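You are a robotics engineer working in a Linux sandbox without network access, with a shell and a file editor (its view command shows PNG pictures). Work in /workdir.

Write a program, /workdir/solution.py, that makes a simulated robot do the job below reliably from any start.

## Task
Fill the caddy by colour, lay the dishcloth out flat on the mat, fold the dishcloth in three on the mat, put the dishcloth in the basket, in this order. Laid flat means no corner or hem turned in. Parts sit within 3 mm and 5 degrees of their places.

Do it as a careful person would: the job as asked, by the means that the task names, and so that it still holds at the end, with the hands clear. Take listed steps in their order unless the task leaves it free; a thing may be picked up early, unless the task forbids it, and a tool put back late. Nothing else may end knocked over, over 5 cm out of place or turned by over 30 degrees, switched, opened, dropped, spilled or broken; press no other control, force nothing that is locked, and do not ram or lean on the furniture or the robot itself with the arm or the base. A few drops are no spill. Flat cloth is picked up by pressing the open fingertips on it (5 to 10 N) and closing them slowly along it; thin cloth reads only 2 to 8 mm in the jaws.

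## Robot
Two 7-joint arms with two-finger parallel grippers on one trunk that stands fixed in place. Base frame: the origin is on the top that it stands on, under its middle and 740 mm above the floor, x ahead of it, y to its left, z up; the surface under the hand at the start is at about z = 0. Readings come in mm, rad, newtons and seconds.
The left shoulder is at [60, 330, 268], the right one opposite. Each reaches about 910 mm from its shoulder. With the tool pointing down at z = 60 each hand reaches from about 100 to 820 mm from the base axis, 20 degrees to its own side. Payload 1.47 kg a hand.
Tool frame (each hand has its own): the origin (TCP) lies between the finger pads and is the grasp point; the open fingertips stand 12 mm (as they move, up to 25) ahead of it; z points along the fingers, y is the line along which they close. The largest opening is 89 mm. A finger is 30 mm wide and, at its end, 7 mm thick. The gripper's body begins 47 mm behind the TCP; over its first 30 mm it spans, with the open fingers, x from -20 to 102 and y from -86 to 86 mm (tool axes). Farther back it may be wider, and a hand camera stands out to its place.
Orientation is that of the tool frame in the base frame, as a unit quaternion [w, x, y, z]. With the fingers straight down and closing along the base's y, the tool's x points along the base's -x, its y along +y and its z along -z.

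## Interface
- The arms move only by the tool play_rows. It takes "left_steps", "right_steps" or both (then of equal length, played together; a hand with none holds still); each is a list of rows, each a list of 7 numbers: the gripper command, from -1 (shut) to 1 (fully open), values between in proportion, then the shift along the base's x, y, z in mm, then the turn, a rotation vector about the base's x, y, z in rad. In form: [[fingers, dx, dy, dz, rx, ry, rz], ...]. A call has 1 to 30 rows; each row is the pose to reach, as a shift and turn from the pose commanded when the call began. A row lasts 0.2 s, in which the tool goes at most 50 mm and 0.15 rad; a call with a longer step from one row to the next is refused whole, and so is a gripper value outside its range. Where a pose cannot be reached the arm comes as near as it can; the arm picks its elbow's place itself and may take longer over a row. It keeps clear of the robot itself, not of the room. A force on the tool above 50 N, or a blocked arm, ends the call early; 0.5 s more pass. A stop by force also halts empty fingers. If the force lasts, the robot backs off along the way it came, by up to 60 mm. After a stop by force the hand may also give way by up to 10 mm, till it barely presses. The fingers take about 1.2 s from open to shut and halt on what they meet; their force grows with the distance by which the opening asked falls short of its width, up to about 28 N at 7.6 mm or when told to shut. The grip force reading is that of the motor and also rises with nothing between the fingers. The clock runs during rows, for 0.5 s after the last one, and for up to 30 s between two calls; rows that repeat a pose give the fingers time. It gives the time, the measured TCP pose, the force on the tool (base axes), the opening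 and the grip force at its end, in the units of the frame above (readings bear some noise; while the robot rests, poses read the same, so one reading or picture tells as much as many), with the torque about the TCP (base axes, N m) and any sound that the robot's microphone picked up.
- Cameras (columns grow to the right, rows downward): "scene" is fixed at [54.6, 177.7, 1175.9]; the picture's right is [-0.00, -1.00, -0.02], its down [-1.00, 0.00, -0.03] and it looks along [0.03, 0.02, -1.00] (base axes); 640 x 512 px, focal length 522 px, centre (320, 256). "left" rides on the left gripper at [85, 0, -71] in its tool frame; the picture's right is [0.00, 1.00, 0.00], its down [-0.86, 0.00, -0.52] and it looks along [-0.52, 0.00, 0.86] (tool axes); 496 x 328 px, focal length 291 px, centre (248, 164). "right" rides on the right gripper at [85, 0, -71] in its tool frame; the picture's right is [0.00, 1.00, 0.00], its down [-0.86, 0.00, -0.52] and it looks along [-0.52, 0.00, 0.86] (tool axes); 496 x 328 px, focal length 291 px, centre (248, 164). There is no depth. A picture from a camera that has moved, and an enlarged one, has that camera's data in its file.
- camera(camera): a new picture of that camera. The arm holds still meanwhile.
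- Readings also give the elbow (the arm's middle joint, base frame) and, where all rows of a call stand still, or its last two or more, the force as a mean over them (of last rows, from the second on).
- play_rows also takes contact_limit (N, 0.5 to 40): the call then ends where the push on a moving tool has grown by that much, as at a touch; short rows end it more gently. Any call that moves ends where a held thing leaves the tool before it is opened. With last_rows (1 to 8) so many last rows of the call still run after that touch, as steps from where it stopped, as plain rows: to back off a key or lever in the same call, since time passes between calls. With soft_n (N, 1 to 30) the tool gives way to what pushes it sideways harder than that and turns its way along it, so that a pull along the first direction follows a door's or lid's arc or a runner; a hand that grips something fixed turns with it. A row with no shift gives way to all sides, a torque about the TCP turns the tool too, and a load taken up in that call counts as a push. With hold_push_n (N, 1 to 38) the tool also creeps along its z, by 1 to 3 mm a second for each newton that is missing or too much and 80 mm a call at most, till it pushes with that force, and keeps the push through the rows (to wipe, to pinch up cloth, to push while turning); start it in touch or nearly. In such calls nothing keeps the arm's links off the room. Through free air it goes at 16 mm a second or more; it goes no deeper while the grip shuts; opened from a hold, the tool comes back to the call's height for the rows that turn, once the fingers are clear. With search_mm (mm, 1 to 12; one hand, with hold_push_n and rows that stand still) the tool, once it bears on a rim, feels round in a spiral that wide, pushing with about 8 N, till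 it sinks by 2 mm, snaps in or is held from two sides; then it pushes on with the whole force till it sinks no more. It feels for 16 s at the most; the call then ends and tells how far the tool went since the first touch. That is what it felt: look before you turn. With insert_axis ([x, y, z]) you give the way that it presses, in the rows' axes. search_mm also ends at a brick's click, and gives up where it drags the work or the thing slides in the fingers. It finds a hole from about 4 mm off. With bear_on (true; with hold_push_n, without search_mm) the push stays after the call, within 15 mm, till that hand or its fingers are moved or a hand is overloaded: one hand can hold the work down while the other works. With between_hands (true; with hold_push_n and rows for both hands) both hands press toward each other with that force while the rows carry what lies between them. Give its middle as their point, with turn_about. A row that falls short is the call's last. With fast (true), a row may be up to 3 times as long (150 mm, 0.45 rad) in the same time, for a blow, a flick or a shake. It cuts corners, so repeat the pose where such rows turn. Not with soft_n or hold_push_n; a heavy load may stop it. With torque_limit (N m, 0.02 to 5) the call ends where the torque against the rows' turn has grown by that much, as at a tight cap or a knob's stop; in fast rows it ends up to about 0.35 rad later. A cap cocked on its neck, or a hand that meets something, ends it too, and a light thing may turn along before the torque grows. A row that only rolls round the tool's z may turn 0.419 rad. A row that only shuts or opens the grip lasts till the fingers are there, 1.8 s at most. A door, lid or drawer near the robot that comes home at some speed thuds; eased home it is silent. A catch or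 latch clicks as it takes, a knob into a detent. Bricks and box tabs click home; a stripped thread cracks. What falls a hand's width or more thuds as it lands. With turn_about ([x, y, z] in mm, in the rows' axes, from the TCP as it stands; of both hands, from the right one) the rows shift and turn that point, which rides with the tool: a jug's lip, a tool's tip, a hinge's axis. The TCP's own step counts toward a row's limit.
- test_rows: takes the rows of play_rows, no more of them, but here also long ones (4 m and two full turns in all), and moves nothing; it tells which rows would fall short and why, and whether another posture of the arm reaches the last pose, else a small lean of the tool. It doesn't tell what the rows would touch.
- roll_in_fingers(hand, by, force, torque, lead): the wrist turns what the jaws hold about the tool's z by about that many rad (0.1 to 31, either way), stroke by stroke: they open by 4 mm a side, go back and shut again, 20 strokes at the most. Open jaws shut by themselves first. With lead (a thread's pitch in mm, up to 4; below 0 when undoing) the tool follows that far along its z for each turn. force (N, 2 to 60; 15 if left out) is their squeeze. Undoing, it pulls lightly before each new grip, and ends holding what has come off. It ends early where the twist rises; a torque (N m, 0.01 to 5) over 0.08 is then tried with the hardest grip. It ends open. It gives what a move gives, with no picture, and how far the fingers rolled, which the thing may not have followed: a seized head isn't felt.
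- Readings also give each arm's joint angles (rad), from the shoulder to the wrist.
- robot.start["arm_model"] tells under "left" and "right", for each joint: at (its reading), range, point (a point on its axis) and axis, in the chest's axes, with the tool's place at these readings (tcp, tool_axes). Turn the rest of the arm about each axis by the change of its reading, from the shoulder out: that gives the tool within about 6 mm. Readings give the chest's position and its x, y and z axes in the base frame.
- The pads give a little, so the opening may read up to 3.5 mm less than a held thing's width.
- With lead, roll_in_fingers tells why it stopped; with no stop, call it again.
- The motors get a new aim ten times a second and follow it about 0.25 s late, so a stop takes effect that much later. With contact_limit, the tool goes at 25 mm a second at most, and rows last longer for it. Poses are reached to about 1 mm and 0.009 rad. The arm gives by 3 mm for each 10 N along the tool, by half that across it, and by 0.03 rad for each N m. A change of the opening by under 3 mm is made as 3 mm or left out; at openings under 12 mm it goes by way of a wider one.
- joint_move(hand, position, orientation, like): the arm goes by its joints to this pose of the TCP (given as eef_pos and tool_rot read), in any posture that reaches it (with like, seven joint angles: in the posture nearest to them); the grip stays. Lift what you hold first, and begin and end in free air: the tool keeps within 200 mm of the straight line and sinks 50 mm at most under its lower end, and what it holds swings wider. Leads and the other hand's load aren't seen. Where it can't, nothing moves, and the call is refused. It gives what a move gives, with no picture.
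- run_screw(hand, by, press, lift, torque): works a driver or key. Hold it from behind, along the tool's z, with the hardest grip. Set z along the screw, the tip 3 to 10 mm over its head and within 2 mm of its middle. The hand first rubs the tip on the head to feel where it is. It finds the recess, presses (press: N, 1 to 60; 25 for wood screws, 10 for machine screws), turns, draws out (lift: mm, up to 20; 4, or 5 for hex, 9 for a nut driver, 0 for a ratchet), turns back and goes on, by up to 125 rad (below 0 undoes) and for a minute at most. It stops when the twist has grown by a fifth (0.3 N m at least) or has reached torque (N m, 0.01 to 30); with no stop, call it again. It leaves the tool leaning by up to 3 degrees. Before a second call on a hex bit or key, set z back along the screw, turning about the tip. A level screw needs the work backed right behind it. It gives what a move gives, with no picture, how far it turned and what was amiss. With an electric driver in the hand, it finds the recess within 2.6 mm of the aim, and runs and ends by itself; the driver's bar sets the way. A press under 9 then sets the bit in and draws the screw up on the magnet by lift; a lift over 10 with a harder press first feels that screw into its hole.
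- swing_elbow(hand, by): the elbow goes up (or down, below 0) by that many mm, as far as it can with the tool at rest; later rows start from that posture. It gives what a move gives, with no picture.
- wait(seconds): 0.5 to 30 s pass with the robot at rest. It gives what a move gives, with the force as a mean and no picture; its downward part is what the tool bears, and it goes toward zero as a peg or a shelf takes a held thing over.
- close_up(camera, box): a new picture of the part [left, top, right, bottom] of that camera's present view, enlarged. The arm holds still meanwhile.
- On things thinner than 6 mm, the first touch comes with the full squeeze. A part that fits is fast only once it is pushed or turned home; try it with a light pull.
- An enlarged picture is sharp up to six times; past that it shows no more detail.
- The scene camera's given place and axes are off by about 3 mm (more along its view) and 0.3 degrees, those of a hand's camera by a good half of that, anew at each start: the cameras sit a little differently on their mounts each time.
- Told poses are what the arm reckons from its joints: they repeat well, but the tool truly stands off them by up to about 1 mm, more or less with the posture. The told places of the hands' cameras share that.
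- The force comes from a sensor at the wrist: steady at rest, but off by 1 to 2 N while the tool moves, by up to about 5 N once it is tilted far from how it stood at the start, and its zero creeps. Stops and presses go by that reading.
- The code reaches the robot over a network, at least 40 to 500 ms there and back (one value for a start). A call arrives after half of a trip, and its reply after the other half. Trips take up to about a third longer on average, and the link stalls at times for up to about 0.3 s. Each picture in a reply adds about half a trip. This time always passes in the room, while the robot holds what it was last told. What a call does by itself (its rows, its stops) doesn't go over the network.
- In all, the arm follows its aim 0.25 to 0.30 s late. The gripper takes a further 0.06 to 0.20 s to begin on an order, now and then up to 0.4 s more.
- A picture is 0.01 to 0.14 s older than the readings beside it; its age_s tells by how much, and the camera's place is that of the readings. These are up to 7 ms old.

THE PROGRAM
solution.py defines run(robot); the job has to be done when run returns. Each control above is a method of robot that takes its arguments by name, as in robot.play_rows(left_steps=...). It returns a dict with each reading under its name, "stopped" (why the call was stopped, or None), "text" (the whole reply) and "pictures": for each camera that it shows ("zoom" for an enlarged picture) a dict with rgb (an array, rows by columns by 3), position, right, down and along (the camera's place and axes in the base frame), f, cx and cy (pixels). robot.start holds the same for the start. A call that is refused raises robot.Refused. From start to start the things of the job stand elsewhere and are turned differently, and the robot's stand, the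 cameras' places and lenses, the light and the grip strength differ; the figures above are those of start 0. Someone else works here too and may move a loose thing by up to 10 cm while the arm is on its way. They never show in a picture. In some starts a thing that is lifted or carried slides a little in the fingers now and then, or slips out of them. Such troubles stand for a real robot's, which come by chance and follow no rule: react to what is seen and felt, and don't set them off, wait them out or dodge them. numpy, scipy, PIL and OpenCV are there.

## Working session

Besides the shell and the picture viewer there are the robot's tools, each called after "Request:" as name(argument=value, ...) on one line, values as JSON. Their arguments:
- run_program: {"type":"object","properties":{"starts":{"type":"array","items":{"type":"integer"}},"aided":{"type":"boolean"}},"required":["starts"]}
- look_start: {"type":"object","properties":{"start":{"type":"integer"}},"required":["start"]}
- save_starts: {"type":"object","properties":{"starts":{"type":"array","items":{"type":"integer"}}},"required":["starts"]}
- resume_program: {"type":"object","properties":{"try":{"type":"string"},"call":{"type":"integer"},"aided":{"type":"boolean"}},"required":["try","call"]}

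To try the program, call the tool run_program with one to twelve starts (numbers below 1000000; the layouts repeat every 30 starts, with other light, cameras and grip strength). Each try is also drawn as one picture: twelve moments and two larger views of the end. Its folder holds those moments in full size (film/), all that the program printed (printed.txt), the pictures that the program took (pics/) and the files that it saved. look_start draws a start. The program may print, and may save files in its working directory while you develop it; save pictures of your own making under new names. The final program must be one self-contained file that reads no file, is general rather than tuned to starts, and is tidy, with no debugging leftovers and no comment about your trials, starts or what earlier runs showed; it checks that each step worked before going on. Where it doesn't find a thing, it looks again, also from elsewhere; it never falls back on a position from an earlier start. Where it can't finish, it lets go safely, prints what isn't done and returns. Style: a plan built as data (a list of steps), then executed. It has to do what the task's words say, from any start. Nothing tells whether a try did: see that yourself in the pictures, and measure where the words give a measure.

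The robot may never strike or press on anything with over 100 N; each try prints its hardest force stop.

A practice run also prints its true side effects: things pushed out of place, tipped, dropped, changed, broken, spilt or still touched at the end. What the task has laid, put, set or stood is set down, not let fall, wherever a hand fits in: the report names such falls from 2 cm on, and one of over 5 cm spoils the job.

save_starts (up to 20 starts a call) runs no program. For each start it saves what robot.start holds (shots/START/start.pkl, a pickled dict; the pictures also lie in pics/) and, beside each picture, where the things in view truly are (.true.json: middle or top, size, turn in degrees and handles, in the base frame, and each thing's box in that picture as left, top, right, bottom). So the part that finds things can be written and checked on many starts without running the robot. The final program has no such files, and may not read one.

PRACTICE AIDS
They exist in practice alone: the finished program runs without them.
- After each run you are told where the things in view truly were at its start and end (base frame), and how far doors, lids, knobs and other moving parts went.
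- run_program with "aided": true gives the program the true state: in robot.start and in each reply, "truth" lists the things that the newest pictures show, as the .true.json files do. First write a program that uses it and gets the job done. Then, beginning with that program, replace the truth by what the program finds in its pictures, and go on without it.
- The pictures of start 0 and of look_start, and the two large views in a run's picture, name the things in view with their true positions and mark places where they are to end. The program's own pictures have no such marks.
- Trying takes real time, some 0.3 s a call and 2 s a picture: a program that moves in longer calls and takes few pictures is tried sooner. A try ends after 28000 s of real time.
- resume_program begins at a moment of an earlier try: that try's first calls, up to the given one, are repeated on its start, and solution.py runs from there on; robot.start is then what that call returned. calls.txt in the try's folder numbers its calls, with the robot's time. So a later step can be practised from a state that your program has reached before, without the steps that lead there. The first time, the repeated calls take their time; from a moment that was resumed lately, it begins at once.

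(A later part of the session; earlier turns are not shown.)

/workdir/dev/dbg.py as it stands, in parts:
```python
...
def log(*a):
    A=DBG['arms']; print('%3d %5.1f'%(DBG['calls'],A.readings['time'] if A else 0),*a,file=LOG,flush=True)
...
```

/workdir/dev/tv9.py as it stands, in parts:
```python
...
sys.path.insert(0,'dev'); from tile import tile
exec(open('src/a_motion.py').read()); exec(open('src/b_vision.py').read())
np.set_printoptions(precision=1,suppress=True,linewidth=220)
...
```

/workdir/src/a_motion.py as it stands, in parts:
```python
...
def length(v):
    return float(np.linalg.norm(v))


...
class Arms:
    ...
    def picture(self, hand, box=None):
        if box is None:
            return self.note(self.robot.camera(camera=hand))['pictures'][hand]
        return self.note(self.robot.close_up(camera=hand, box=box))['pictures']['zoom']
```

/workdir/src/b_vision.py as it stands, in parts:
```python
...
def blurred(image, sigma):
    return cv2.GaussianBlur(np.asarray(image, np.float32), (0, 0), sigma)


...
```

```bash
cd /workdir; cat src/b_vision.py
```

```text
# ---------------------------------------------------------------- seeing

# Colours are (log red/green, log green/blue), with each camera's cast taken out by the mat's green.
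MAT_GREEN = np.array([-0.42, 0.26])
CADDY_WOOD = np.array([0.23, 0.47])
WICKER = np.array([0.22, 0.46])

FINGER_DEPTH = 100            # from a hand's camera to its fingers
TABLE_EDGE = 493
MAT_TOP = 3
CLOTH_LENGTH, CLOTH_WIDTH = 420, 280
TIN_RADIUS, TIN_HEIGHT = 20, 72
CADDY_SIZE, CADDY_TOP = (300, 88), 28
HOLE_RADIUS, HOLE_PITCH, HOLE_ROW, LABEL_ROW = 21, 58, -12, 28
BASKET_SIZE, BASKET_RIM, BASKET_FLOOR = (370, 210), 42, 8


def blurred(image, sigma):
    return cv2.GaussianBlur(np.asarray(image, np.float32), (0, 0), sigma)


def disc(radius):
    return cv2.getStructuringElement(cv2.MORPH_ELLIPSE, (2 * radius + 1,) * 2)


def grown(mask, radius):
    return cv2.dilate(mask.astype(np.uint8), disc(radius)) > 0


def shrunk(mask, radius):
    return cv2.erode(mask.astype(np.uint8), disc(radius)) > 0


def largest_part(mask, weight=None):
    labels, count = ndi.label(mask)
    if not count:
        return mask
    return labels == 1 + np.argmax(ndi.sum(mask if weight is None else weight, labels, range(1, count + 1)))


def colours(picture):
    """Log brightness and the two colour ratios of each pixel."""
    logs = np.log(blurred(picture['rgb'], 0.7) + 4)
    return np.dstack([logs.mean(2), logs[..., 0] - logs[..., 1], logs[..., 1] - logs[..., 2]])


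def colour_cast(picture):
    """The camera's cast, from a picture that shows a good part of the mat."""
    ratios = colours(picture)[..., 1:]
    green = ratios[..., 0] < np.percentile(ratios[..., 0], 3) + 0.12
    return np.median(ratios[green], axis=0) - MAT_GREEN


def project(picture, points):
    rays = np.asarray(points, float) - picture['position']
    scale = picture['f'] / np.maximum(rays @ picture['along'], 1e-6)
    return np.stack([picture['cx'] + scale * (rays @ picture['right']),
                     picture['cy'] + scale * (rays @ picture['down'])], -1)


def own_fingers(picture):
    """The near-black shapes that reach into a hand camera's picture from its lower edge."""
    brightness = blurred(picture['rgb'], 1.5).max(2)
    redness = colours(picture)[..., 1]
    low = (np.arange(len(brightness))[:, None] - picture['cy']) / picture['f'] > 0.08
    dark = (brightness < 0.36 * np.percentile(brightness, 90)) & low & (redness > -0.2) & (redness < 0.5)
    labels = ndi.label(grown(shrunk(dark, 3), 3))[0]
    return grown(np.isin(labels, labels[-1][labels[-1] > 0]), 4)


def anchored(picture, tcp):
    """A hand camera's picture with its place shifted sideways so that the fingers stand evenly about the TCP."""
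    low = slice(int(picture['cy'] + 0.14 * picture['f']), None)
    brightness = np.log(blurred(picture['rgb'], 0.8).max(2) + 10)
    edges = (abs(cv2.Sobel(brightness, -1, 1, 0)) * own_fingers(picture))[low]
    shifts = np.arange(-24, 25)
    match = np.array([(edges * np.roll(edges[:, ::-1], shift, 1)).sum() for shift in shifts])
    weights = np.maximum(match - 0.85 * match.max(), 1e-9)
    middle = (shifts @ weights / weights.sum() + edges.shape[1]) / 2 - picture['cx']
    position, right = np.array(picture['position']), np.array(picture['right'])
    return dict(picture, position=position + right * ((tcp - position) @ right - FINGER_DEPTH * middle / picture['f']))


def slide_in_fingers(before, after):
    """By how many pixels the thing between the fingers has shifted from one picture to the other."""
    x, y, f = int(before['cx']), int(before['cy']), before['f']
    def detail(picture, margin):
        grey = np.log(blurred(picture['rgb'], 1).mean(2) + 15)
        return (grey - blurred(grey, 6))[y + int(0.03 * f) - margin:y + int(0.33 * f) + margin,
                                         x - int(0.09 * f) - margin:x + int(0.09 * f) + margin]
    match = cv2.matchTemplate(detail(after, 12), detail(before, 0), cv2.TM_CCOEFF_NORMED)
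    return length(np.subtract(np.unravel_index(match.argmax(), match.shape), 12)) if match.max() > 0.5 else math.inf


class Plan:
    """A picture redrawn as a plan of the level z, a cell a millimetre; rows run along x."""

    def __init__(self, picture, cast, middle, half_size, z):
        self.origin = np.round(np.asarray(middle, float) - half_size)
        self.xy = self.origin + np.indices(2 * np.broadcast_to(half_size, 2) + 1).transpose(1, 2, 0)
        pixels = project(picture, np.dstack([self.xy, np.full(self.xy.shape[:2], z)])).astype(np.float32) - 0.5
        redraw = lambda image: cv2.remap(image.astype(np.float32), pixels, None, cv2.INTER_LINEAR)
        self.seen = redraw(~own_fingers(picture)) > 0.99
        self.colour = redraw(colours(picture) - np.r_[0, cast])

    def at(self, image, points):
        cells = np.moveaxis(np.asarray(points, float) - self.origin, -1, 0)
        if image.ndim == 3:
            return np.stack([ndi.map_coordinates(layer, cells, order=1) for layer in np.moveaxis(image, 2, 0)], -1)
        return ndi.map_coordinates(image.astype(np.float32), cells, order=1)

    def likeness(self, ratios, tolerance):
        return np.exp(-((self.colour[..., 1:] - ratios) ** 2).sum(2) / tolerance ** 2) * self.seen


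def fit_shape(plan, likeness, shape, reach, angles):
    """Where a shape (weights over its own coordinates) fits best: middle, long axis and fit from 0 to 1."""
    coarse = blurred(likeness, 1)[::2, ::2]
    cells = np.indices((reach + 1,) * 2).transpose(1, 2, 0) * 2.0 - reach
    def fit(angle):
        weights = shape(cells @ unit(angle), cells @ unit(angle + 90)).astype(np.float32)
        scores = cv2.filter2D(coarse, -1, weights / weights[weights > 0].sum(), borderType=cv2.BORDER_CONSTANT)
        return float(scores.max()), angle, np.unravel_index(scores.argmax(), scores.shape)
    rough = max(map(fit, angles))[1]
    score, angle, cell = max(map(fit, rough + np.arange(-3, 3.1, 0.5)))
    return plan.origin + 2 * np.array(cell), unit(angle), score


def circle(radius):
    """An outline, as 36 points and their outward directions."""
    outward = np.array([unit(angle) for angle in range(0, 360, 10)])
    return radius * outward, outward


def oblong(angle):
    """The outline of a tin that lies on its side."""
    axes = np.array([unit(angle), unit(angle + 90)])
    sides = [((u, side * TIN_RADIUS), (0, side)) for side in (-1, 1) for u in np.linspace(-30, 30, 12)]
    ends = [((side * TIN_HEIGHT / 2, v), (side, 0)) for side in (-1, 1) for v in np.linspace(-14, 14, 6)]
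    return tuple(np.array(part) @ axes for part in zip(*sides, *ends))


def contrasts(plan, middles, outline):
    """The contrasts across an outline that is laid round each of these middles, the weakest first."""
    points, outward = outline
    inner, outer = (plan.at(plan.colour, middles[:, None] + points + side * outward) for side in (-2, 2))
    return np.sort(np.linalg.norm(inner - outer, axis=2), axis=1)


def centre_outline(plan, near, outline, within):
    """The middle, within so many mm of a point, round which an outline is clearest."""
    for reach, pitch in ((within, 1.0), (1.5, 0.25)):
        steps = np.arange(-reach, reach + pitch / 2, pitch)
        middles = near + np.array(list(itertools.product(steps, steps)))
        near = middles[np.argmax(contrasts(plan, middles, outline)[:, 4:26].mean(1))]
    return near


def find_slots(plan):
    """The caddy's holes, each as its middle and the place and colour of its label; plan at the caddy's top."""
    def shape(along, across):
        board = (abs(along) < CADDY_SIZE[0] / 2) & (abs(across) < CADDY_SIZE[1] / 2)
        around = (abs(along) < CADDY_SIZE[0] / 2 + 10) & (abs(across) < CADDY_SIZE[1] / 2 + 10) & ~board
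        from_hole = abs((along + HOLE_PITCH / 2) % HOLE_PITCH - HOLE_PITCH / 2)
        hole = np.hypot(from_hole, across - HOLE_ROW) < HOLE_RADIUS
        label = board & (from_hole < 23) & (abs(across - LABEL_ROW) < 13)
        return 1.0 * (board & ~hole & ~label) - around - label
    middle, axis, fit = fit_shape(plan, plan.likeness(CADDY_WOOD, 0.16), shape, 176, range(0, 360, 5))
    if fit < 0.25:
        return []
    slots = []
    for i in range(-2, 3):
        column = middle + i * HOLE_PITCH * axis
        margins = [column + u * axis + (LABEL_ROW + v) * left_of(axis) for u in range(-16, 17, 4) for v in (-9, 9)]
        slots.append((column + HOLE_ROW * left_of(axis), column + LABEL_ROW * left_of(axis),
                      np.median(plan.at(plan.colour, margins), axis=0)))
    return slots


def tin_likeness(plan, label_colour):
    """How much each cell has the colour of a label, in sun or shade, where a tin can be."""
    hue = label_colour[1:] * (length(label_colour[1:]) > 0.25)
    palest = np.clip(0.7 - 0.8 * (plan.colour[..., 0] - label_colour[0]), 0.55, 0.9)
    strength = np.clip(plan.colour[..., 1:] @ hue / (hue @ hue + 1e-6), palest, 2)
    like = plan.likeness(strength[..., None] * hue, 0.16 + 0.15 * strength * length(hue))
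    free = np.min([np.linalg.norm(plan.xy - base, axis=2) for base in (*ARM_BASE.values(), (0, 0))], axis=0) > 65
    return like * free * (plan.xy[..., 0] < TABLE_EDGE + 15)


def disc_mean(image, radius):
    weights = disc(radius).astype(np.float32)
    return cv2.filter2D(image.astype(np.float32), -1, weights / weights.sum())


def find_tin(plan, label_colour):
    """The middle of the lid that has this label's colour, or None; plan at the lids' level."""
    brightness = plan.colour[..., 0]
    like = tin_likeness(plan, label_colour) * np.exp(-((brightness - label_colour[0] - 0.12) / 0.75) ** 4)
    fit = disc_mean(like, 14) * np.exp(-disc_mean((brightness - blurred(brightness, 3)) ** 2, 14) / 0.08 ** 2)
    candidates = ((fit > 0.4) & shrunk(plan.seen, TIN_RADIUS))[::2, ::2]
    middles, fit = plan.xy[::2, ::2][candidates], fit[::2, ::2][candidates]
    scores = fit * np.minimum(contrasts(plan, middles, circle(TIN_RADIUS))[:, 4:13].mean(1), 0.3)
    find_tin.s=(scores.max(initial=0),len(scores) and scores[np.linalg.norm(middles-middles[np.argmax(scores)],axis=1)>25].max(initial=0)) #DEV
    if scores.max(initial=0) < 0.155:
        return None
    return centre_outline(plan, middles[np.argmax(scores)], circle(TIN_RADIUS), 3)


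def find_fallen_tin(plan, label_colour, label):
    """The middle of a tin that lies on its side and the way to its lid, or None; plan at its axis."""
    like = tin_likeness(plan, label_colour) * (plan.colour[..., 0] < label_colour[0] + 0.7)
    fit = disc_mean(like, 17)
    candidates = ((fit > 0.3) & shrunk(plan.seen, TIN_RADIUS) & (np.linalg.norm(plan.xy - label, axis=2) > 25))[::3, ::3]
    middles, fit = plan.xy[::3, ::3][candidates], fit[::3, ::3][candidates]
    angles = np.arange(0, 180, 10)
    scores = np.array([fit * contrasts(plan, middles, oblong(angle))[:, 5:18].mean(1) for angle in angles])
    find_fallen_tin.s=(scores.max(initial=0),) #DEV
    if scores.max(initial=0) < 0.1:
        return None
    turn, place = np.unravel_index(scores.argmax(), scores.shape)
    fits = [(centre_outline(plan, middles[place], oblong(angle), 4), angle) for angle in angles[turn] + np.arange(-6, 7, 3)]
    middle, angle = max(fits, key=lambda f: contrasts(plan, f[0][None], oblong(f[1]))[0, 4:26].mean())
    ends = plan.at(disc_mean(like, 5), [[middle + side * 29 * unit(angle) + v * unit(angle + 90) for v in (-8, 0, 8)]
                                        for side in (1, -1)]).mean(1)
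    return middle, unit(angle + 180 * np.argmax(ends))


def find_basket(plan):
    """The basket's middle and long axis (pointing away from the robot), or None; plan at its rim."""
    def shape(along, across):
        outside = np.maximum(abs(along) - BASKET_SIZE[0] / 2, abs(across) - BASKET_SIZE[1] / 2)
        return 1.0 * ((outside > -14) & (outside < 0)) - ((outside > 0) & (outside < 12))
    middle, axis, fit = fit_shape(plan, plan.likeness(WICKER, 0.25), shape, 232, range(-90, 90, 4))
    return (middle, axis) if fit > 0.2 else None


def find_mat(plan):
    """The mat's lowest and highest x and y, or None."""
    green = largest_part(grown(shrunk(plan.likeness(MAT_GREEN, 0.2) > 0.5, 2), 2) | cloth_mask(plan))
    green &= plan.colour[..., 1] < -0.25
    if green.sum() < 20000:
        return None
    return np.percentile(plan.xy[green], [0.1, 99.9], axis=0)


def cloth_mask(plan):
    """The red and white cloth, told from the mat by its redness and from wood by its lack of yellow."""
    red, yellow = plan.colour[..., 1], blurred(plan.colour[..., 2], 1)
    not_green = plan.seen & (red > -0.2)
    like = not_green & (yellow < 0.125 + 0.13 * np.clip(red, 0, 1.2)) & (yellow > -0.12)
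    checks = like & (red > 0.2)
    like |= not_green & grown(like, 2) & grown(red < -0.3, 3)
    like = shrunk(grown(like, 1), 1) & grown(shrunk(checks, 2), 28)
    labels, count = ndi.label(grown(shrunk(like, 1), 1))
    if not count:
        return labels > 0
    sizes = np.minimum(*(ndi.sum(part, labels, range(1, count + 1)) for part in (checks, red < 0.45)))
    return ndi.binary_fill_holes(labels == 1 + np.argmax(sizes)) & (sizes.max() > 300)


def hull_corners(plan, mask):
    """The corners of the cloth's outline, anticlockwise, each with its angle."""
    hull = cv2.convexHull(np.argwhere(mask).astype(np.int32))
    points = cv2.approxPolyDP(hull, 9, True)[:, 0] + plan.origin
    corners = []
    for before, point, after in zip(np.roll(points, 1, 0), points, np.roll(points, -1, 0)):
        corners.append((point, abs((heading(before - point) - heading(after - point) + 180) % 360 - 180)))
    return corners


def weave_direction(plan, region):
    """The direction of the checks in a region, modulo 90 degrees, as a complex number of size up to 1."""
    along_x, along_y = np.gradient(blurred(plan.colour[..., 1], 1.5))
    slope = (along_x + 1j * along_y)[region]
    return (slope ** 4 / np.maximum(abs(slope), 1e-9) ** 2).sum() / max((abs(slope) ** 2).sum(), 1e-9)


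def hem_point(plan, mask, corner, along, inward, depth):
    """The place on the hem, next to a corner, behind which the cloth is deep enough for a pinch."""
    s, t = np.meshgrid(np.arange(-50.0, 75), np.arange(-50.0, 110), indexing='ij')
    cloth = plan.at(mask, corner + s[..., None] * along + t[..., None] * inward) > 0.5
    deep = ndi.minimum_filter1d(cloth, int(depth) + 4, axis=1, mode='constant').any(1)
    if not deep[:-20].any() or deep[0]:
        return None
    row = np.argmax(deep) + 13
    first = np.argmax(cloth[row - 6:row + 7], axis=1)
    return corner + s[row, 0] * along + t[0, int(np.median(first))] * inward if first.min() > 0 else None
```

```bash
cd /workdir; cat src/c_tins.py; cat src/d_cloth.py; cat dev/dbg.py dev/r2.py
```

```text
# ---------------------------------------------------------------- the job

class Setback(Exception):
    """A step did not go as planned and has to be begun anew."""


class Job:
    """The arms, and what has been seen so far."""

    def __init__(self, robot):
        self.arms = Arms(robot)
        self.cast = {}
        self.mat = None

    def survey(self, hand, xy, yaw, height=540):
        """A picture from straight above xy; it has to show a part of the mat."""
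        self.arms.go(hand, view_pose(xy, height, yaw), opening=OPEN)
        picture = self.arms.picture(hand)
        self.cast[hand] = colour_cast(picture)
        return picture

    def close_look(self, hand, middle, half_size, z):
        picture = anchored(self.arms.picture(hand), self.arms.frame(hand)[0])
        return Plan(picture, self.cast[hand], middle, half_size, z)


# ---------------------------------------------------------------- the caddy

TIN_VIEWS = [((280, -160), -270), ((340, -90), -255), ((240, -90), -275), ((320, -220), -245)]
RIGHT_ASIDE = pose((400, -480), 350, -60)
HOLE_FLOOR = 6
TIN_GRIP = 27                 # fingertips above the foot of a held tin
TIN_OPENING = 62
OVER_TINS = 120
LOOK_FROM = 90                # fingertips above what is looked at closely


class Tin:
    """A tin, standing or lying along an axis, and the hole that has its colour."""

    def __init__(self, hole, label, colour, place, axis):
        self.hole, self.label, self.colour, self.place, self.axis = hole, label, colour, place, axis

    def is_home(self):
        return self.axis is None and length(self.place - self.hole) < 10


def survey_caddy(job):
    job.arms.go('right', RIGHT_ASIDE)
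    for xy, yaw in TIN_VIEWS:
        picture = job.survey('left', xy, yaw)
        tops, lids, lying = (Plan(picture, job.cast['left'], (260, -130), (260, 290), z) for z in (CADDY_TOP, TIN_HEIGHT, TIN_RADIUS))
        tins = []
        for hole, label, colour in find_slots(tops):
            place = find_tin(lids, colour)
            found = find_fallen_tin(lying, colour, label) if place is None else (place, None)
            tins += [Tin(hole, label, colour, *found)] if found else []
        if len(tins) == 5:
            return tins
    raise Setback('the caddy and its five tins are not all in sight')


def hover(arms, xy, z, yaw):
    arms.go('left', pose((max(xy[0], 130), xy[1]), z, yaw), opening=TIN_OPENING)


def holds_tin(arms):
    return abs(arms.gap('left') - 2 * TIN_RADIUS + 1) < 4


def lower_and_let_go(arms, place, lowest):
    """Lowers the left hand until what it holds bears on something, opens it and lifts it clear."""
    arms.go('left', np.r_[place, lowest, arms.pose('left')[3:]], contact_limit=4)
    arms.jaws(['left'], [TIN_OPENING - 6])
    arms.go('left', arms.raised('left', max(20, OVER_TINS - arms.pose('left')[2])))


def stand_up(job, tin, others):
    """Takes a lying tin by its sides and stands it on the mat."""
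    arms = job.arms
    yaw = heading(tin.axis) + 180
    yaw += best_yaw('left', [(tin.place, yaw)], -180, 360)
    hover(arms, tin.place - 25 * tin.axis, TIN_HEIGHT + LOOK_FROM, yaw)
    found = find_fallen_tin(job.close_look('left', tin.place, 110, TIN_RADIUS), tin.colour, tin.label)
    if not found:
        raise Setback('a lying tin is no longer where it was')
    grip, yaw = found[0] + 12 * found[1], heading(found[1]) + 180
    yaw += best_yaw('left', [(grip, yaw)], arms.yaw['left'], 360)
    arms.go('left', pose(grip, 130, yaw), pose(grip, 90, yaw))
    arms.go('left', pose(grip, -3, yaw), contact_limit=4)
    arms.go('left', arms.raised('left', 4))
    arms.jaws(['left'], [0])
    spots = [job.mat[0] + [x, 60] for x in (240, 170, 310)]
    spot = max(spots, key=lambda spot: min(130, *(length(spot - other) for other in others)))
    side = heading(spot - ARM_BASE['left']) - 270
    if not holds_tin(arms) or arms.go('left', arms.raised('left', 85), pose(spot, 90, side), pose(spot, 75, side, -82 * unit(side))):
        arms.jaws(['left'], [TIN_OPENING])
        arms.go('left', pose(arms.pose('left')[:2], 160, arms.yaw['left']))
        raise Setback('a lying tin was not held')
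    lower_and_let_go(arms, spot, 30)
    arms.go('left', pose(spot, 200, side))
    tin.place, tin.axis = spot + 22 * unit(side), None


def grip_yaw(tin, others):
    """A yaw at which the fingers come down clear of the other tins."""
    def room(yaw):
        fingers = [tin + side * 42 * unit(yaw + 90) for side in (-1, 1)]
        return min([length(finger - other) for finger in fingers for other in others] + [44])
    return max((-180, -205, -155, -230, -130, -270), key=room)


def grip_tin(job, tin, others):
    """Closes the left hand on a standing tin; returns where its middle is, ahead of the fingers."""
    arms = job.arms
    for _ in range(5):
        yaw = grip_yaw(tin.place, others)
        hover(arms, tin.place, TIN_HEIGHT + LOOK_FROM, yaw)
        expected, tin.place = tin.place, find_tin(job.close_look('left', tin.place, 130, TIN_HEIGHT - 3), tin.colour)
        if tin.place is None:
            raise Setback('a tin is no longer where it was')
        if length(tin.place - expected) > 15:
            continue
        arms.go('left', pose(tin.place, TIN_HEIGHT + 20, yaw))
        again = find_tin(job.close_look('left', tin.place, 130, TIN_HEIGHT - 2), tin.colour)
        if again is not None and length(again - tin.place) > 6:
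            tin.place = again
            continue
        blocked = arms.go('left', pose(tin.place, TIN_GRIP, yaw), contact_limit=4)
        if blocked and arms.pose('left')[2] < CADDY_TOP + 5:
            blocked = arms.go('left', arms.raised('left', 4))
        if not blocked:
            arms.jaws(['left'], [0])
            if holds_tin(arms):
                return (tin.place - arms.pose('left')[:2]) @ unit(yaw)
            arms.jaws(['left'], [TIN_OPENING])
        arms.go('left', arms.raised('left', OVER_TINS - arms.pose('left')[2]))
    raise Setback('a tin could not be gripped')


def carry_tin(arms, goal, yaw, others):
    """Carries a tin just over the caddy's top and round the others; one that slides is set down again."""
    start = arms.pose('left')
    corners = way_round(start[:2], goal, others, 57)
    z = start[2] + (CADDY_TOP + 8 if corners else TIN_HEIGHT + 20)
    stations = [pose(start[:2], z, start[3])]
    for corner in corners or [goal]:
        legs = math.ceil(length(corner - stations[-1][:2]) / 80)
        stations += list(np.linspace(stations[-1], pose(corner, z, yaw), legs + 1)[1:])
    gripped = arms.picture('left')
    for i, station in enumerate(stations):
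        stopped = arms.go('left', station, contact_limit=4)
        if not holds_tin(arms):
            arms.jaws(['left'], [TIN_OPENING])
            arms.go('left', arms.raised('left', 90))
            raise Setback('a tin slipped out of the fingers')
        slide = slide_in_fingers(gripped, arms.picture('left'))
        log('slide', slide) #DEV
        if stopped or slide > 4:
            if i:
                arms.go('left', arms.raised('left', 10), *(back + [0, 0, 10, 0, 0, 0] for back in stations[i - 1::-1]), step=20)
            lower_and_let_go(arms, start[:2], start[2] - 4)
            raise Setback('a tin slid in the fingers')


def put_tin_home(job, tin, others, row):
    arms = job.arms
    yaw = heading(row) - 180
    hover(arms, tin.hole, CADDY_TOP + LOOK_FROM + 20, yaw)
    hole = centre_outline(job.close_look('left', tin.hole, 50, CADDY_TOP), tin.hole, circle(HOLE_RADIUS), 12)
    ahead = grip_tin(job, tin, others)
    aim, start = hole - ahead * unit(yaw), arms.pose('left')
    carry_tin(arms, aim, yaw, others)
    DEV(job,'aim',hole) #DEV
    on_rim = start[2] + CADDY_TOP
    arms.go('left', pose(aim, start[2] - 4, yaw), contact_limit=4)
    if arms.pose('left')[2] > on_rim - 8:
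        arms.jaws(['left'], [0, 0], hold_push_n=8, search_mm=5)
        DEV(job,'searched',hole) #DEV
    if arms.pose('left')[2] > on_rim - 8:
        arms.go('left', arms.raised('left', 70), start + [0, 0, 100, 0, 0, 0], step=25)
        lower_and_let_go(arms, start[:2], start[2] - 4)
        raise Setback('a tin did not go into its hole')
    arms.jaws(['left'], [TIN_OPENING - 6])
    arms.go('left', arms.raised('left', OVER_TINS - arms.pose('left')[2]))
    tin.place = hole


def fill_caddy(job):
    tins = survey_caddy(job)
    others = lambda tin: [other.place for other in tins if other is not tin]
    for tin in tins:
        if tin.axis is not None:
            stand_up(job, tin, others(tin))
    row = (tins[-1].hole - tins[0].hole) / (4 * HOLE_PITCH)
    for tin in tins:
        if not tin.is_home():
            put_tin_home(job, tin, others(tin), row)


def caddy_is_full(job):
    return all(tin.is_home() for tin in survey_caddy(job))


# ---------------------------------------------------------------- the dishcloth

BASKET_VIEWS = [(230, 590), (300, 540), (200, 650)]
MAT_VIEWS = [(320, 180), (330, 260), (330, 100)]
LEFT_ASIDE = pose((380, 560), 220, -140)
PINCH_OPENING, PINCH_FORCE = 40, 7


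def holds_cloth(arms, hand):
    return arms.gap(hand) > 0.6


def pinch(arms, poses, opening=PINCH_OPENING):
    """Presses the open fingertips on the cloth at these poses, closes them along it and lifts it a little."""
    hands = list(poses)
    arms.move({hand: [p + [0, 0, 60, 0, 0, 0], p + [0, 0, 8, 0, 0, 0]] for hand, p in poses.items()}, opening=opening)
    arms.jaws(hands, [opening] * 4, hold_push_n=PINCH_FORCE)
    arms.jaws(hands, np.linspace(opening, 0, 8)[1:], hold_push_n=PINCH_FORCE)
    arms.move({hand: [arms.raised(hand, 12)] for hand in hands}, rest=3)
    arms.move({hand: [arms.raised(hand, 10)] for hand in hands})
    return all(holds_cloth(arms, hand) for hand in hands)


def let_go(arms, hands):
    arms.jaws(hands, [12, 30])
    arms.move({hand: [arms.raised(hand, 110)] for hand in hands})


def survey_basket(job):
    """The basket's middle and long axis, and a plan of its floor."""
    for xy in BASKET_VIEWS:
        picture = job.survey('left', xy, 0, 520)
        found = find_basket(Plan(picture, job.cast['left'], (230, 590), (330, 260), BASKET_RIM))
        if found:
            return *found, Plan(picture, job.cast['left'], found[0], (230, 200), BASKET_FLOOR + 5)
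    raise Setback('the basket is not in sight')


def survey_mat(job, view=0):
    job.arms.go('left', LEFT_ASIDE)
    picture = job.survey('right', MAT_VIEWS[view], -90)
    return Plan(picture, job.cast['right'], (300, 180), (280, 380), MAT_TOP + 2)


def take_out(job, goal, end_yaw):
    arms = job.arms
    middle, axis, plan = survey_basket(job)
    cloth = plan.xy[cloth_mask(plan)]
    corner = cloth[np.argmax(cloth @ (axis - left_of(axis)))]
    grip, yaw = corner - 12 * axis + 16 * left_of(axis), heading(axis)
    arms.go('left', pose(grip, 120, yaw), opening=PINCH_OPENING)
    if not pinch(arms, {'left': pose(grip, BASKET_FLOOR + 3, yaw)}):
        raise Setback('no corner')
    way = (goal - grip) / length(goal - grip)
    arms.go('left', pose(grip, 85, yaw), pose(grip + 260 * way, 70, (yaw + end_yaw) / 2), pose(goal - 60 * way, 45, end_yaw), pose(goal, 8, end_yaw), step=35)
    let_go(arms, ['left'])

# ======== development hooks
import pickle, time, random
np.set_printoptions(precision=1, suppress=True, linewidth=200)
STARTS={521.9: 0, 514.4: 1, 703.4: 2, 442.9: 3, 481.8: 4, 502.4: 5, 405.6: 6, 466.8: 7, 487.8: 8, 507.9: 9, 397.3: 10, 434.5: 11, 453.2: 12, 489.1: 13, 402.0: 14, 451.6: 15, 538.0: 16, 505.7: 17, 413.3: 18, 617.0: 19, 479.9: 20, 555.4: 21, 445.4: 22, 615.6: 23, 480.9: 24, 600.9: 25, 407.9: 26, 439.7: 27, 487.6: 28, 412.1: 29}
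def which(robot): return STARTS.get(round(robot.start['pictures']['scene']['f'],1))

MODEL={'left': {'at': [-1.0184, -0.4859, 0.53041, 2.16543, 0.2419, 1.40866, 2.56127], 'range': [[-3.05433, 3.05433], [-2.02458, 2.05949], [-3.05433, 3.05433], [-0.05236, 3.15905], [-3.05433, 3.05433], [-1.65806, 3.10669], [-3.05433, 3.05433]], 'point': [[60.0, 330.0, 0.0], [60.0, 330.0, 0.0], [-11.8, 213.5, 259.1], [31.8, 233.7, 280.3], [334.9, 410.0, 299.1], [334.9, 410.0, 299.1], [398.5, 451.6, 202.1]], 'axis': [[0.0, 0.0, -1.0], [-0.8513, 0.5247, 0.0], [0.245, 0.3975, -0.8843], [-0.4996, 0.8334, 0.2362], [-0.8255, -0.5407, 0.1617], [-0.5479, 0.8365, -0.0002], [0.0002, 0.0003, 1.0]], 'slides': [False, False, False, False, False, False, False], 'tcp': [398.5, 451.6, 52.3], 'tool_axes': [[-1.0, 0.0005, 0.0002], [0.0005, 1.0, -0.0003], [-0.0002, -0.0003, -1.0]]}, 'right': {'at': [0.33807, 0.13945, 0.59341, 1.54863, -0.07889, 1.4776, -2.20662], 'range': [[-3.05433, 3.05433], [-2.02458, 2.05949], [-3.05433, 3.05433], [-0.05236, 3.15905], [-3.05433, 3.05433], [-1.65806, 3.10669], [-3.05433, 3.05433]], 'point': [[60.0, -330.0, 0.0], [60.0, -330.0, 0.0], [98.4, -316.5, 290.2], [129.3, -274.5, 284.1], [341.1, 2.0, 329.1], [341.1, 2.0, 329.1], [386.4, 63.0, 232.1]], 'axis': [[0.0, 0.0, 1.0], [-0.3317, 0.9434, 0.0], [0.1311, 0.0461, 0.9903], [-0.7975, 0.5983, 0.0777], [0.5917, 0.8007, -0.0932], [-0.8043, 0.5943, -0.0007], [0.0005, -0.0006, -1.0]], 'slides': [False, False, False, False, False, False, False], 'tcp': [386.4, 62.9, 82.3], 'tool_axes': [[-1.0, 0.0005, -0.0005], [0.0005, 1.0, -0.0006], [0.0005, -0.0006, -1.0]]}}

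def wall_gap(h,q):
    m=MODEL[h]; R=np.eye(3); t=np.zeros(3); pts=[]
    for i in range(4):
        p=np.array(m['point'][i]); a=np.array(m['axis'][i]); pts.append(R@p+t); ax=R@a
        Ri=Rotation.from_rotvec(a*(q[i]-m['at'][i])).as_matrix(); t=R@(p-Ri@p)+t; R=R@Ri
    ax=ax*(1 if h=='left' else -1); rr=48*math.sqrt(max(0,1-ax[0]**2))
    return min(pts[2][0]-34,pts[3][0]-rr,pts[3][0]+120*ax[0]-rr)+193
LOG=open('log.txt','w'); DBG={'k':0,'calls':0,'arms':None,'wall':{}}
def log(*a):
    A=DBG['arms']; print('%3d %5.1f'%(DBG['calls'],A.readings['time'] if A else 0),*a,file=LOG,flush=True)
def say(*a): log(*a); print('%d'%DBG['calls'],*a)
def truth(name):
    for t in (DBG['arms'].readings.get('truth') or []):
        if isinstance(t,dict) and t['name']==name: return t
def show(tag,f=say):
    c=truth('dishcloth')
    if c:
        C=np.array(c['own_corners']); f(tag,C.astype(int).tolist(),np.linalg.norm(C-np.roll(C,-1,0),axis=1).round().astype(int),'open',c['lies_open'],'top',c['top_z'])
_init,_note,_move,_picture,_jaws=Arms.__init__,Arms.note,Arms.move,Arms.picture,Arms.jaws
def init(s,robot):
    _init(s,robot); DBG['arms']=s
    if s.readings['time']>1:
        for h in HANDS:
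            q=s.readings[h+'_joint angles']; az=heading(np.array(s.readings[h+'_eef_pos'][:2])-ARM_BASE[h])
            s.yaw[h]=az-180; s.yaw[h]=s.pose(h)[3]; s.opening[h]=0 if s.gap(h)<11 else s.gap(h)
def note(s,r):
    _note(s,r); DBG['calls']+=1
    for h in HANDS:
        w=round(wall_gap(h,s.readings[h+'_joint angles']))
        if w<25 and DBG['wall'].get(h)!=w: say('WALL',h,w,s.pose(h))
        DBG['wall'][h]=w
    if r.get('stopped'): (log if 'as much as was asked' in r['stopped'] or 'left the tool' in r['stopped'] else say)('STOP',r['stopped'][:110])
    t=r.get('text','')
    for line in t.split('\n'):
        if 'sound' in line or 'heard' in line: log('SOUND',line[:150])
    return r
def move(s,ways,**k):
    r=_move(s,ways,**k)
    for h in ways:
        log('move',h,s.pose(h),'F',s.force(h),'gap',s.gap(h))
        if not r and length(s.pose(h)[:3]-ways[h][-1][:3])>8: say('SHORT',h,ways[h][-1],s.pose(h))
    return r
def jaws(s,hands,o,**k):
    r=_jaws(s,hands,o,**k)
    for h in hands: log('jaws',h,s.pose(h),'F',s.force(h),'gap',s.gap(h),k or '')
    return r
def picture(s,hand,box=None):
    import sys
    p=_picture(s,hand,box); f=sys._getframe(1)
    while f.f_code.co_name in ('plan','shoot','close_look','survey'): f=f.f_back
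    name='%03d_%s_%s'%(DBG['calls'],f.f_code.co_name,hand[0]); DBG['name']=name
    pickle.dump((p,s.readings.get('truth')),open(name+'.pkl','wb')); cv2.imwrite(name+'.png',p['rgb'][...,::-1]); show('pic '+name,log)
    return p
Arms.__init__,Arms.note,Arms.move,Arms.picture,Arms.jaws=init,note,move,picture,jaws
def guarded(f):
    def run(robot):
        try: f(robot)
        except Exception as e:
            import traceback; tb=traceback.extract_tb(e.__traceback__); log(traceback.format_exc()); print('EXC',repr(e)[:200],[(t.name,t.lineno) for t in tb[-3:]])
    return run
def DEV(job,tag,hole):
    if tag!='aim': say(tag)
def tins(job):
    for i in range(6):
        try:
            fill_caddy(job)
            if caddy_is_full(job): return
        except Setback as e: say(e)
@guarded
def run(robot):
    job=Job(robot); job.mat=np.array([[90,-70],[470,430.]]); v=which(robot)
    tins(job)
    goal=[(230,-110),(190,-60),(280,-110),(230,-20)][v%4]
    take_out(job,np.array(goal,float),-80)
    survey_mat(job); show(str(goal))
```

```bash
cd /workdir; ls runs | tail -20; for s in 7 8; do echo == $s; grep -n -E "slide|STOP|slid|SOUND" runs/025_start$s/log.txt | head -70; done
```

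```text
019_start12
020_start12
021_start1
021_start2
021_start3
021_start4
021_start5
021_start6
022_start5
022_start6
023_start6
024_start6
025_start10
025_start12
025_start13
025_start14
025_start19
025_start7
025_start8
025_start9
== 7
15: 15  30.1 slide 0.0
18: 17  34.2 slide 0.0
21: 19  37.7 slide 0.0
24: 21  41.2 slide 0.0
25: 22  44.2 STOP stopped in row 1 (left hand): the force on the tool changed by as much as was asked; the commanded pose now li
40: 35  61.3 slide inf
41: 36  64.5 STOP stopped in row 1 (left hand): the force on the tool changed by as much as was asked; the commanded pose now li
45: 38  67.5 a tin slid in the fingers
60: 52  90.2 slide inf
61: 53  93.4 STOP stopped in row 1 (left hand): the force on the tool changed by as much as was asked; the commanded pose now li
65: 55  96.3 a tin slid in the fingers
80: 69 118.7 slide inf
81: 70 121.9 STOP stopped in row 1 (left hand): the force on the tool changed by as much as was asked; the commanded pose now li
85: 72 124.8 a tin slid in the fingers
100: 86 147.9 slide 0.0
103: 88 151.5 slide inf
105: 90 156.8 STOP stopped in row 2 (left hand): the force on the tool changed by as much as was asked; the commanded pose now li
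109: 92 159.8 a tin slid in the fingers
124:106 181.9 slide inf
125:107 185.1 STOP stopped in row 1 (left hand): the force on the tool changed by as much as was asked; the commanded pose now li
129:109 188.0 a tin slid in the fingers
144:123 210.4 slide 0.0
147:125 214.1 slide inf
149:127 219.3 STOP stopped in row 2 (left hand): the force on the tool changed by as much as was asked; the commanded pose now li
153:129 222.2 a tin slid in the fingers
== 8
15: 15  28.6 slide 0.0
18: 17  32.5 slide 0.0
21: 19  36.4 slide 0.0
22: 20  38.9 STOP stopped in row 1 (left hand): the force on the tool changed by as much as was asked; the commanded pose now li
37: 33  54.4 slide 0.0
40: 35  57.8 slide 0.0
43: 37  61.2 slide inf
45: 39  66.9 STOP stopped in row 2 (left hand): the force on the tool changed by as much as was asked; the commanded pose now li
49: 41  69.8 a tin slid in the fingers
64: 55  90.0 slide 0.0
67: 57  93.4 slide inf
69: 59  98.3 STOP stopped in row 2 (left hand): the force on the tool changed by as much as was asked; the commanded pose now li
73: 61 100.9 a tin slid in the fingers
88: 75 121.3 slide 0.0
91: 77 124.7 slide 0.0
94: 79 128.2 slide inf
96: 81 133.8 STOP stopped in row 2 (left hand): the force on the tool changed by as much as was asked; the commanded pose now li
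100: 83 136.3 a tin slid in the fingers
115: 97 158.7 slide 0.0
118: 99 162.1 slide inf
120:101 167.0 STOP stopped in row 2 (left hand): the force on the tool changed by as much as was asked; the commanded pose now li
124:103 169.6 a tin slid in the fingers
139:117 190.4 slide 0.0
142:119 193.8 slide 0.0
145:121 197.3 slide inf
147:123 203.1 STOP stopped in row 2 (left hand): the force on the tool changed by as much as was asked; the commanded pose now li
151:125 205.7 a tin slid in the fingers
166:139 226.7 slide 0.0
169:141 230.1 slide inf
171:143 235.1 STOP stopped in row 2 (left hand): the force on the tool changed by as much as was asked; the commanded pose now li
175:145 237.9 a tin slid in the fingers
```

```bash
cd /workdir; ls runs/025_start7 | head -120; cat dev/tile.py
```

```text
004_survey_caddy_l.pkl
004_survey_caddy_l.png
006_put_tin_home_l.pkl
006_put_tin_home_l.png
008_grip_tin_l.pkl
008_grip_tin_l.png
010_grip_tin_l.pkl
010_grip_tin_l.png
013_carry_tin_l.pkl
013_carry_tin_l.png
015_carry_tin_l.pkl
015_carry_tin_l.png
017_carry_tin_l.pkl
017_carry_tin_l.png
019_carry_tin_l.pkl
019_carry_tin_l.png
021_carry_tin_l.pkl
021_carry_tin_l.png
026_put_tin_home_l.pkl
026_put_tin_home_l.png
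028_grip_tin_l.pkl
028_grip_tin_l.png
030_grip_tin_l.pkl
030_grip_tin_l.png
033_carry_tin_l.pkl
033_carry_tin_l.png
035_carry_tin_l.pkl
035_carry_tin_l.png
041_survey_caddy_l.pkl
041_survey_caddy_l.png
043_put_tin_home_l.pkl
043_put_tin_home_l.png
045_grip_tin_l.pkl
045_grip_tin_l.png
047_grip_tin_l.pkl
047_grip_tin_l.png
050_carry_tin_l.pkl
050_carry_tin_l.png
052_carry_tin_l.pkl
052_carry_tin_l.png
058_survey_caddy_l.pkl
058_survey_caddy_l.png
060_put_tin_home_l.pkl
060_put_tin_home_l.png
062_grip_tin_l.pkl
062_grip_tin_l.png
064_grip_tin_l.pkl
064_grip_tin_l.png
067_carry_tin_l.pkl
067_carry_tin_l.png
069_carry_tin_l.pkl
069_carry_tin_l.png
075_survey_caddy_l.pkl
075_survey_caddy_l.png
077_put_tin_home_l.pkl
077_put_tin_home_l.png
079_grip_tin_l.pkl
079_grip_tin_l.png
081_grip_tin_l.pkl
081_grip_tin_l.png
084_carry_tin_l.pkl
084_carry_tin_l.png
086_carry_tin_l.pkl
086_carry_tin_l.png
088_carry_tin_l.pkl
088_carry_tin_l.png
095_survey_caddy_l.pkl
095_survey_caddy_l.png
097_put_tin_home_l.pkl
097_put_tin_home_l.png
099_grip_tin_l.pkl
099_grip_tin_l.png
101_grip_tin_l.pkl
101_grip_tin_l.png
104_carry_tin_l.pkl
104_carry_tin_l.png
106_carry_tin_l.pkl
106_carry_tin_l.png
112_survey_caddy_l.pkl
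112_survey_caddy_l.png
114_put_tin_home_l.pkl
114_put_tin_home_l.png
116_grip_tin_l.pkl
116_grip_tin_l.png
118_grip_tin_l.pkl
118_grip_tin_l.png
121_carry_tin_l.pkl
121_carry_tin_l.png
123_carry_tin_l.pkl
123_carry_tin_l.png
125_carry_tin_l.pkl
125_carry_tin_l.png
131_survey_basket_l.pkl
131_survey_basket_l.png
143_survey_mat_r.pkl
143_survey_mat_r.png
calls.txt
film
film.png
log.txt
pics
printed.txt
solution.py
import sys,cv2,numpy as np,os
def tile(files,cols=2,scale=1.0,out='dev/t.png'):
    ims=[]
    for f in files:
        im=cv2.imread(f) if isinstance(f,str) else f
        im=cv2.resize(im,None,fx=scale,fy=scale,interpolation=cv2.INTER_CUBIC if scale>1 else cv2.INTER_AREA)
        if isinstance(f,str): cv2.putText(im,os.path.basename(f)[:-4],(3,14),0,0.5,(0,255,255),1)
        ims.append(im)
    h=max(i.shape[0] for i in ims); w=max(i.shape[1] for i in ims)
    rows=-(-len(ims)//cols)
    M=np.zeros((rows*h,cols*w,3),np.uint8)
    for k,i in enumerate(ims):
        M[(k//cols)*h:(k//cols)*h+i.shape[0],(k%cols)*w:(k%cols)*w+i.shape[1]]=i
    cv2.imwrite(out,M)
if __name__=='__main__':
    tile(sys.argv[3:],int(sys.argv[1]),float(sys.argv[2]))
```

```bash
cd /workdir; python3 dev/tile.py 3 0.9 runs/025_start7/033_carry_tin_l.png runs/025_start7/035_carry_tin_l.png runs/025_start7/088_carry_tin_l.png runs/025_start8/031_carry_tin_l.png runs/025_start8/035_carry_tin_l.png runs/025_start8/037_carry_tin_l.png
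```

```text
(no output)
```

View /workdir/dev/t.png

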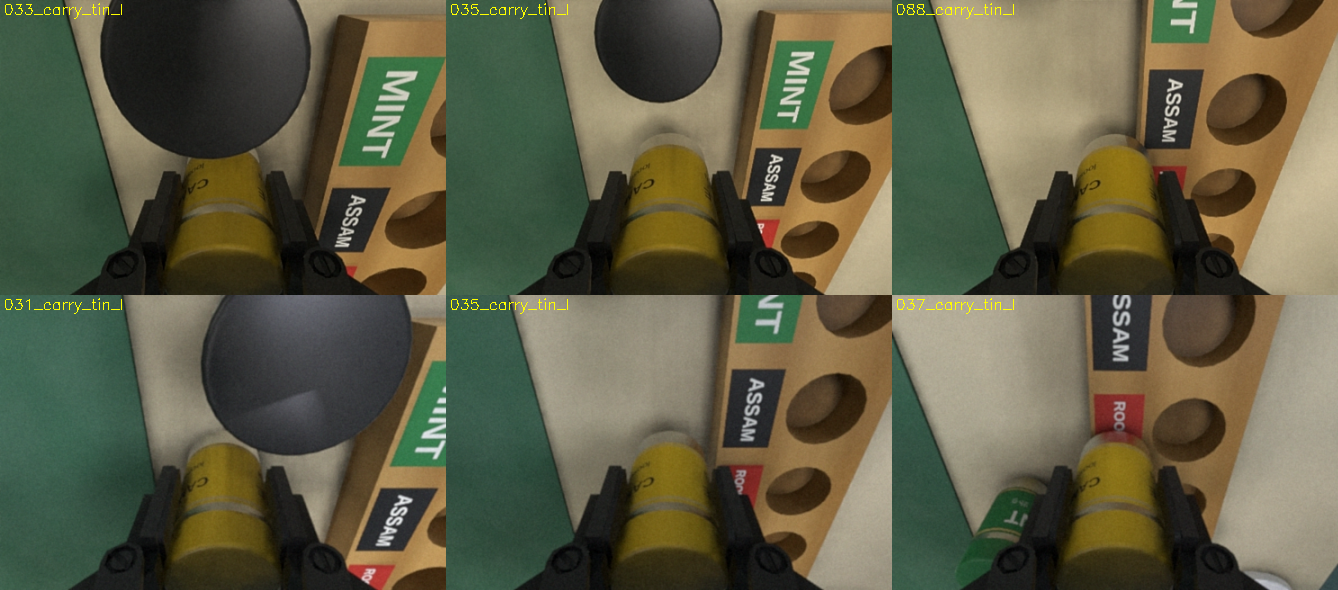

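```bash
cd /workdir; cat > dev/ts1.py <<'EOF'
import glob,pickle,re,os,sys
exec(open('src/a_motion.py').read()); exec(open('src/b_vision.py').read())
def bands(before,after):
    x, y, f = int(before['cx']), int(before['cy']), before['f']
    out=[]
    for a,b in ((0.03,0.33),(0.03,0.2),(0.17,0.45)):
        def detail(picture, margin):
            grey = np.log(blurred(picture['rgb'], 1).mean(2) + 15)
            return (grey - blurred(grey, 6))[y + int(a * f) - margin:y + int(b * f) + margin, x - int(0.09 * f) - margin:x + int(0.09 * f) + margin]
        match = cv2.matchTemplate(detail(after, 12), detail(before, 0), cv2.TM_CCOEFF_NORMED)
        out.append((round(float(match.max()),2),round(length(np.subtract(np.unravel_index(match.argmax(), match.shape), 12)))))
    return out
fs=set()
for d in sorted(glob.glob('runs/02*')):
    files=sorted(glob.glob(d+'/*_l.pkl')); ref=None; worst=[]
    for fn in files:
        if 'carry_tin' not in fn: ref=None; continue
        p=pickle.load(open(fn,'rb'))[0]; fs.add(round(p['f']))
        if ref is None: ref=p; continue
        b=bands(ref,p)
        if b[2][0]<0.7 or b[2][1]>1: print(fn,b)
print(sorted(fs))
EOF
python3 dev/ts1.py
```

```text
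runs/022_start6/039_carry_tin_l.pkl [(0.62, 0), (0.88, 0), (0.69, 2)]
runs/022_start6/041_carry_tin_l.pkl [(0.52, 0), (0.84, 0), (0.6, 1)]
runs/022_start6/061_carry_tin_l.pkl [(0.92, 0), (0.97, 0), (0.82, 2)]
runs/025_start13/037_carry_tin_l.pkl [(0.84, 0), (0.95, 0), (0.86, 2)]
runs/025_start13/039_carry_tin_l.pkl [(0.75, 0), (0.94, 0), (0.75, 2)]
runs/025_start13/041_carry_tin_l.pkl [(0.76, 0), (0.92, 0), (0.75, 2)]
runs/025_start14/017_carry_tin_l.pkl [(0.11, 10), (0.26, 12), (0.17, 11)]
runs/025_start14/055_carry_tin_l.pkl [(0.74, 0), (0.93, 0), (0.77, 2)]
runs/025_start14/057_carry_tin_l.pkl [(0.72, 0), (0.91, 0), (0.78, 4)]
runs/025_start14/059_carry_tin_l.pkl [(0.48, 0), (0.89, 0), (0.58, 2)]
runs/025_start14/079_carry_tin_l.pkl [(0.8, 0), (0.91, 0), (0.82, 2)]
runs/025_start14/081_carry_tin_l.pkl [(0.7, 0), (0.92, 0), (0.7, 2)]
runs/025_start14/083_carry_tin_l.pkl [(0.49, 0), (0.89, 0), (0.52, 4)]
runs/025_start14/103_carry_tin_l.pkl [(0.81, 0), (0.91, 0), (0.84, 2)]
runs/025_start14/105_carry_tin_l.pkl [(0.64, 0), (0.89, 0), (0.68, 2)]
runs/025_start14/107_carry_tin_l.pkl [(0.55, 0), (0.91, 0), (0.58, 3)]
runs/025_start7/088_carry_tin_l.pkl [(0.5, 0), (0.55, 0), (0.79, 2)]
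runs/025_start7/125_carry_tin_l.pkl [(0.5, 0), (0.5, 0), (0.83, 2)]
runs/025_start8/035_carry_tin_l.pkl [(0.56, 0), (0.76, 0), (0.77, 3)]
runs/025_start8/037_carry_tin_l.pkl [(0.37, 0), (0.73, 0), (0.63, 0)]
runs/025_start8/057_carry_tin_l.pkl [(0.46, 0), (0.71, 0), (0.75, 3)]
runs/025_start8/075_carry_tin_l.pkl [(0.7, 0), (0.87, 0), (0.78, 2)]
runs/025_start8/077_carry_tin_l.pkl [(0.53, 0), (0.71, 0), (0.77, 2)]
runs/025_start8/079_carry_tin_l.pkl [(0.38, 0), (0.7, 0), (0.66, 1)]
runs/025_start8/099_carry_tin_l.pkl [(0.43, 0), (0.74, 0), (0.75, 3)]
runs/025_start8/119_carry_tin_l.pkl [(0.5, 0), (0.77, 0), (0.72, 2)]
runs/025_start8/121_carry_tin_l.pkl [(0.32, 1), (0.72, 0), (0.62, 2)]
runs/025_start8/141_carry_tin_l.pkl [(0.49, 0), (0.74, 0), (0.78, 2)]
runs/025_start9/047_carry_tin_l.pkl [(0.14, 11), (0.31, 5), (0.13, 17)]
runs/025_start9/085_carry_tin_l.pkl [(0.64, 0), (0.81, 0), (0.69, 0)]
runs/025_start9/089_carry_tin_l.pkl [(0.67, 0), (0.84, 0), (0.68, 1)]
runs/025_start9/091_carry_tin_l.pkl [(0.63, 0), (0.87, 0), (0.59, 0)]
runs/025_start9/109_carry_tin_l.pkl [(0.79, 5), (0.86, 5), (0.62, 6)]
[291]
```

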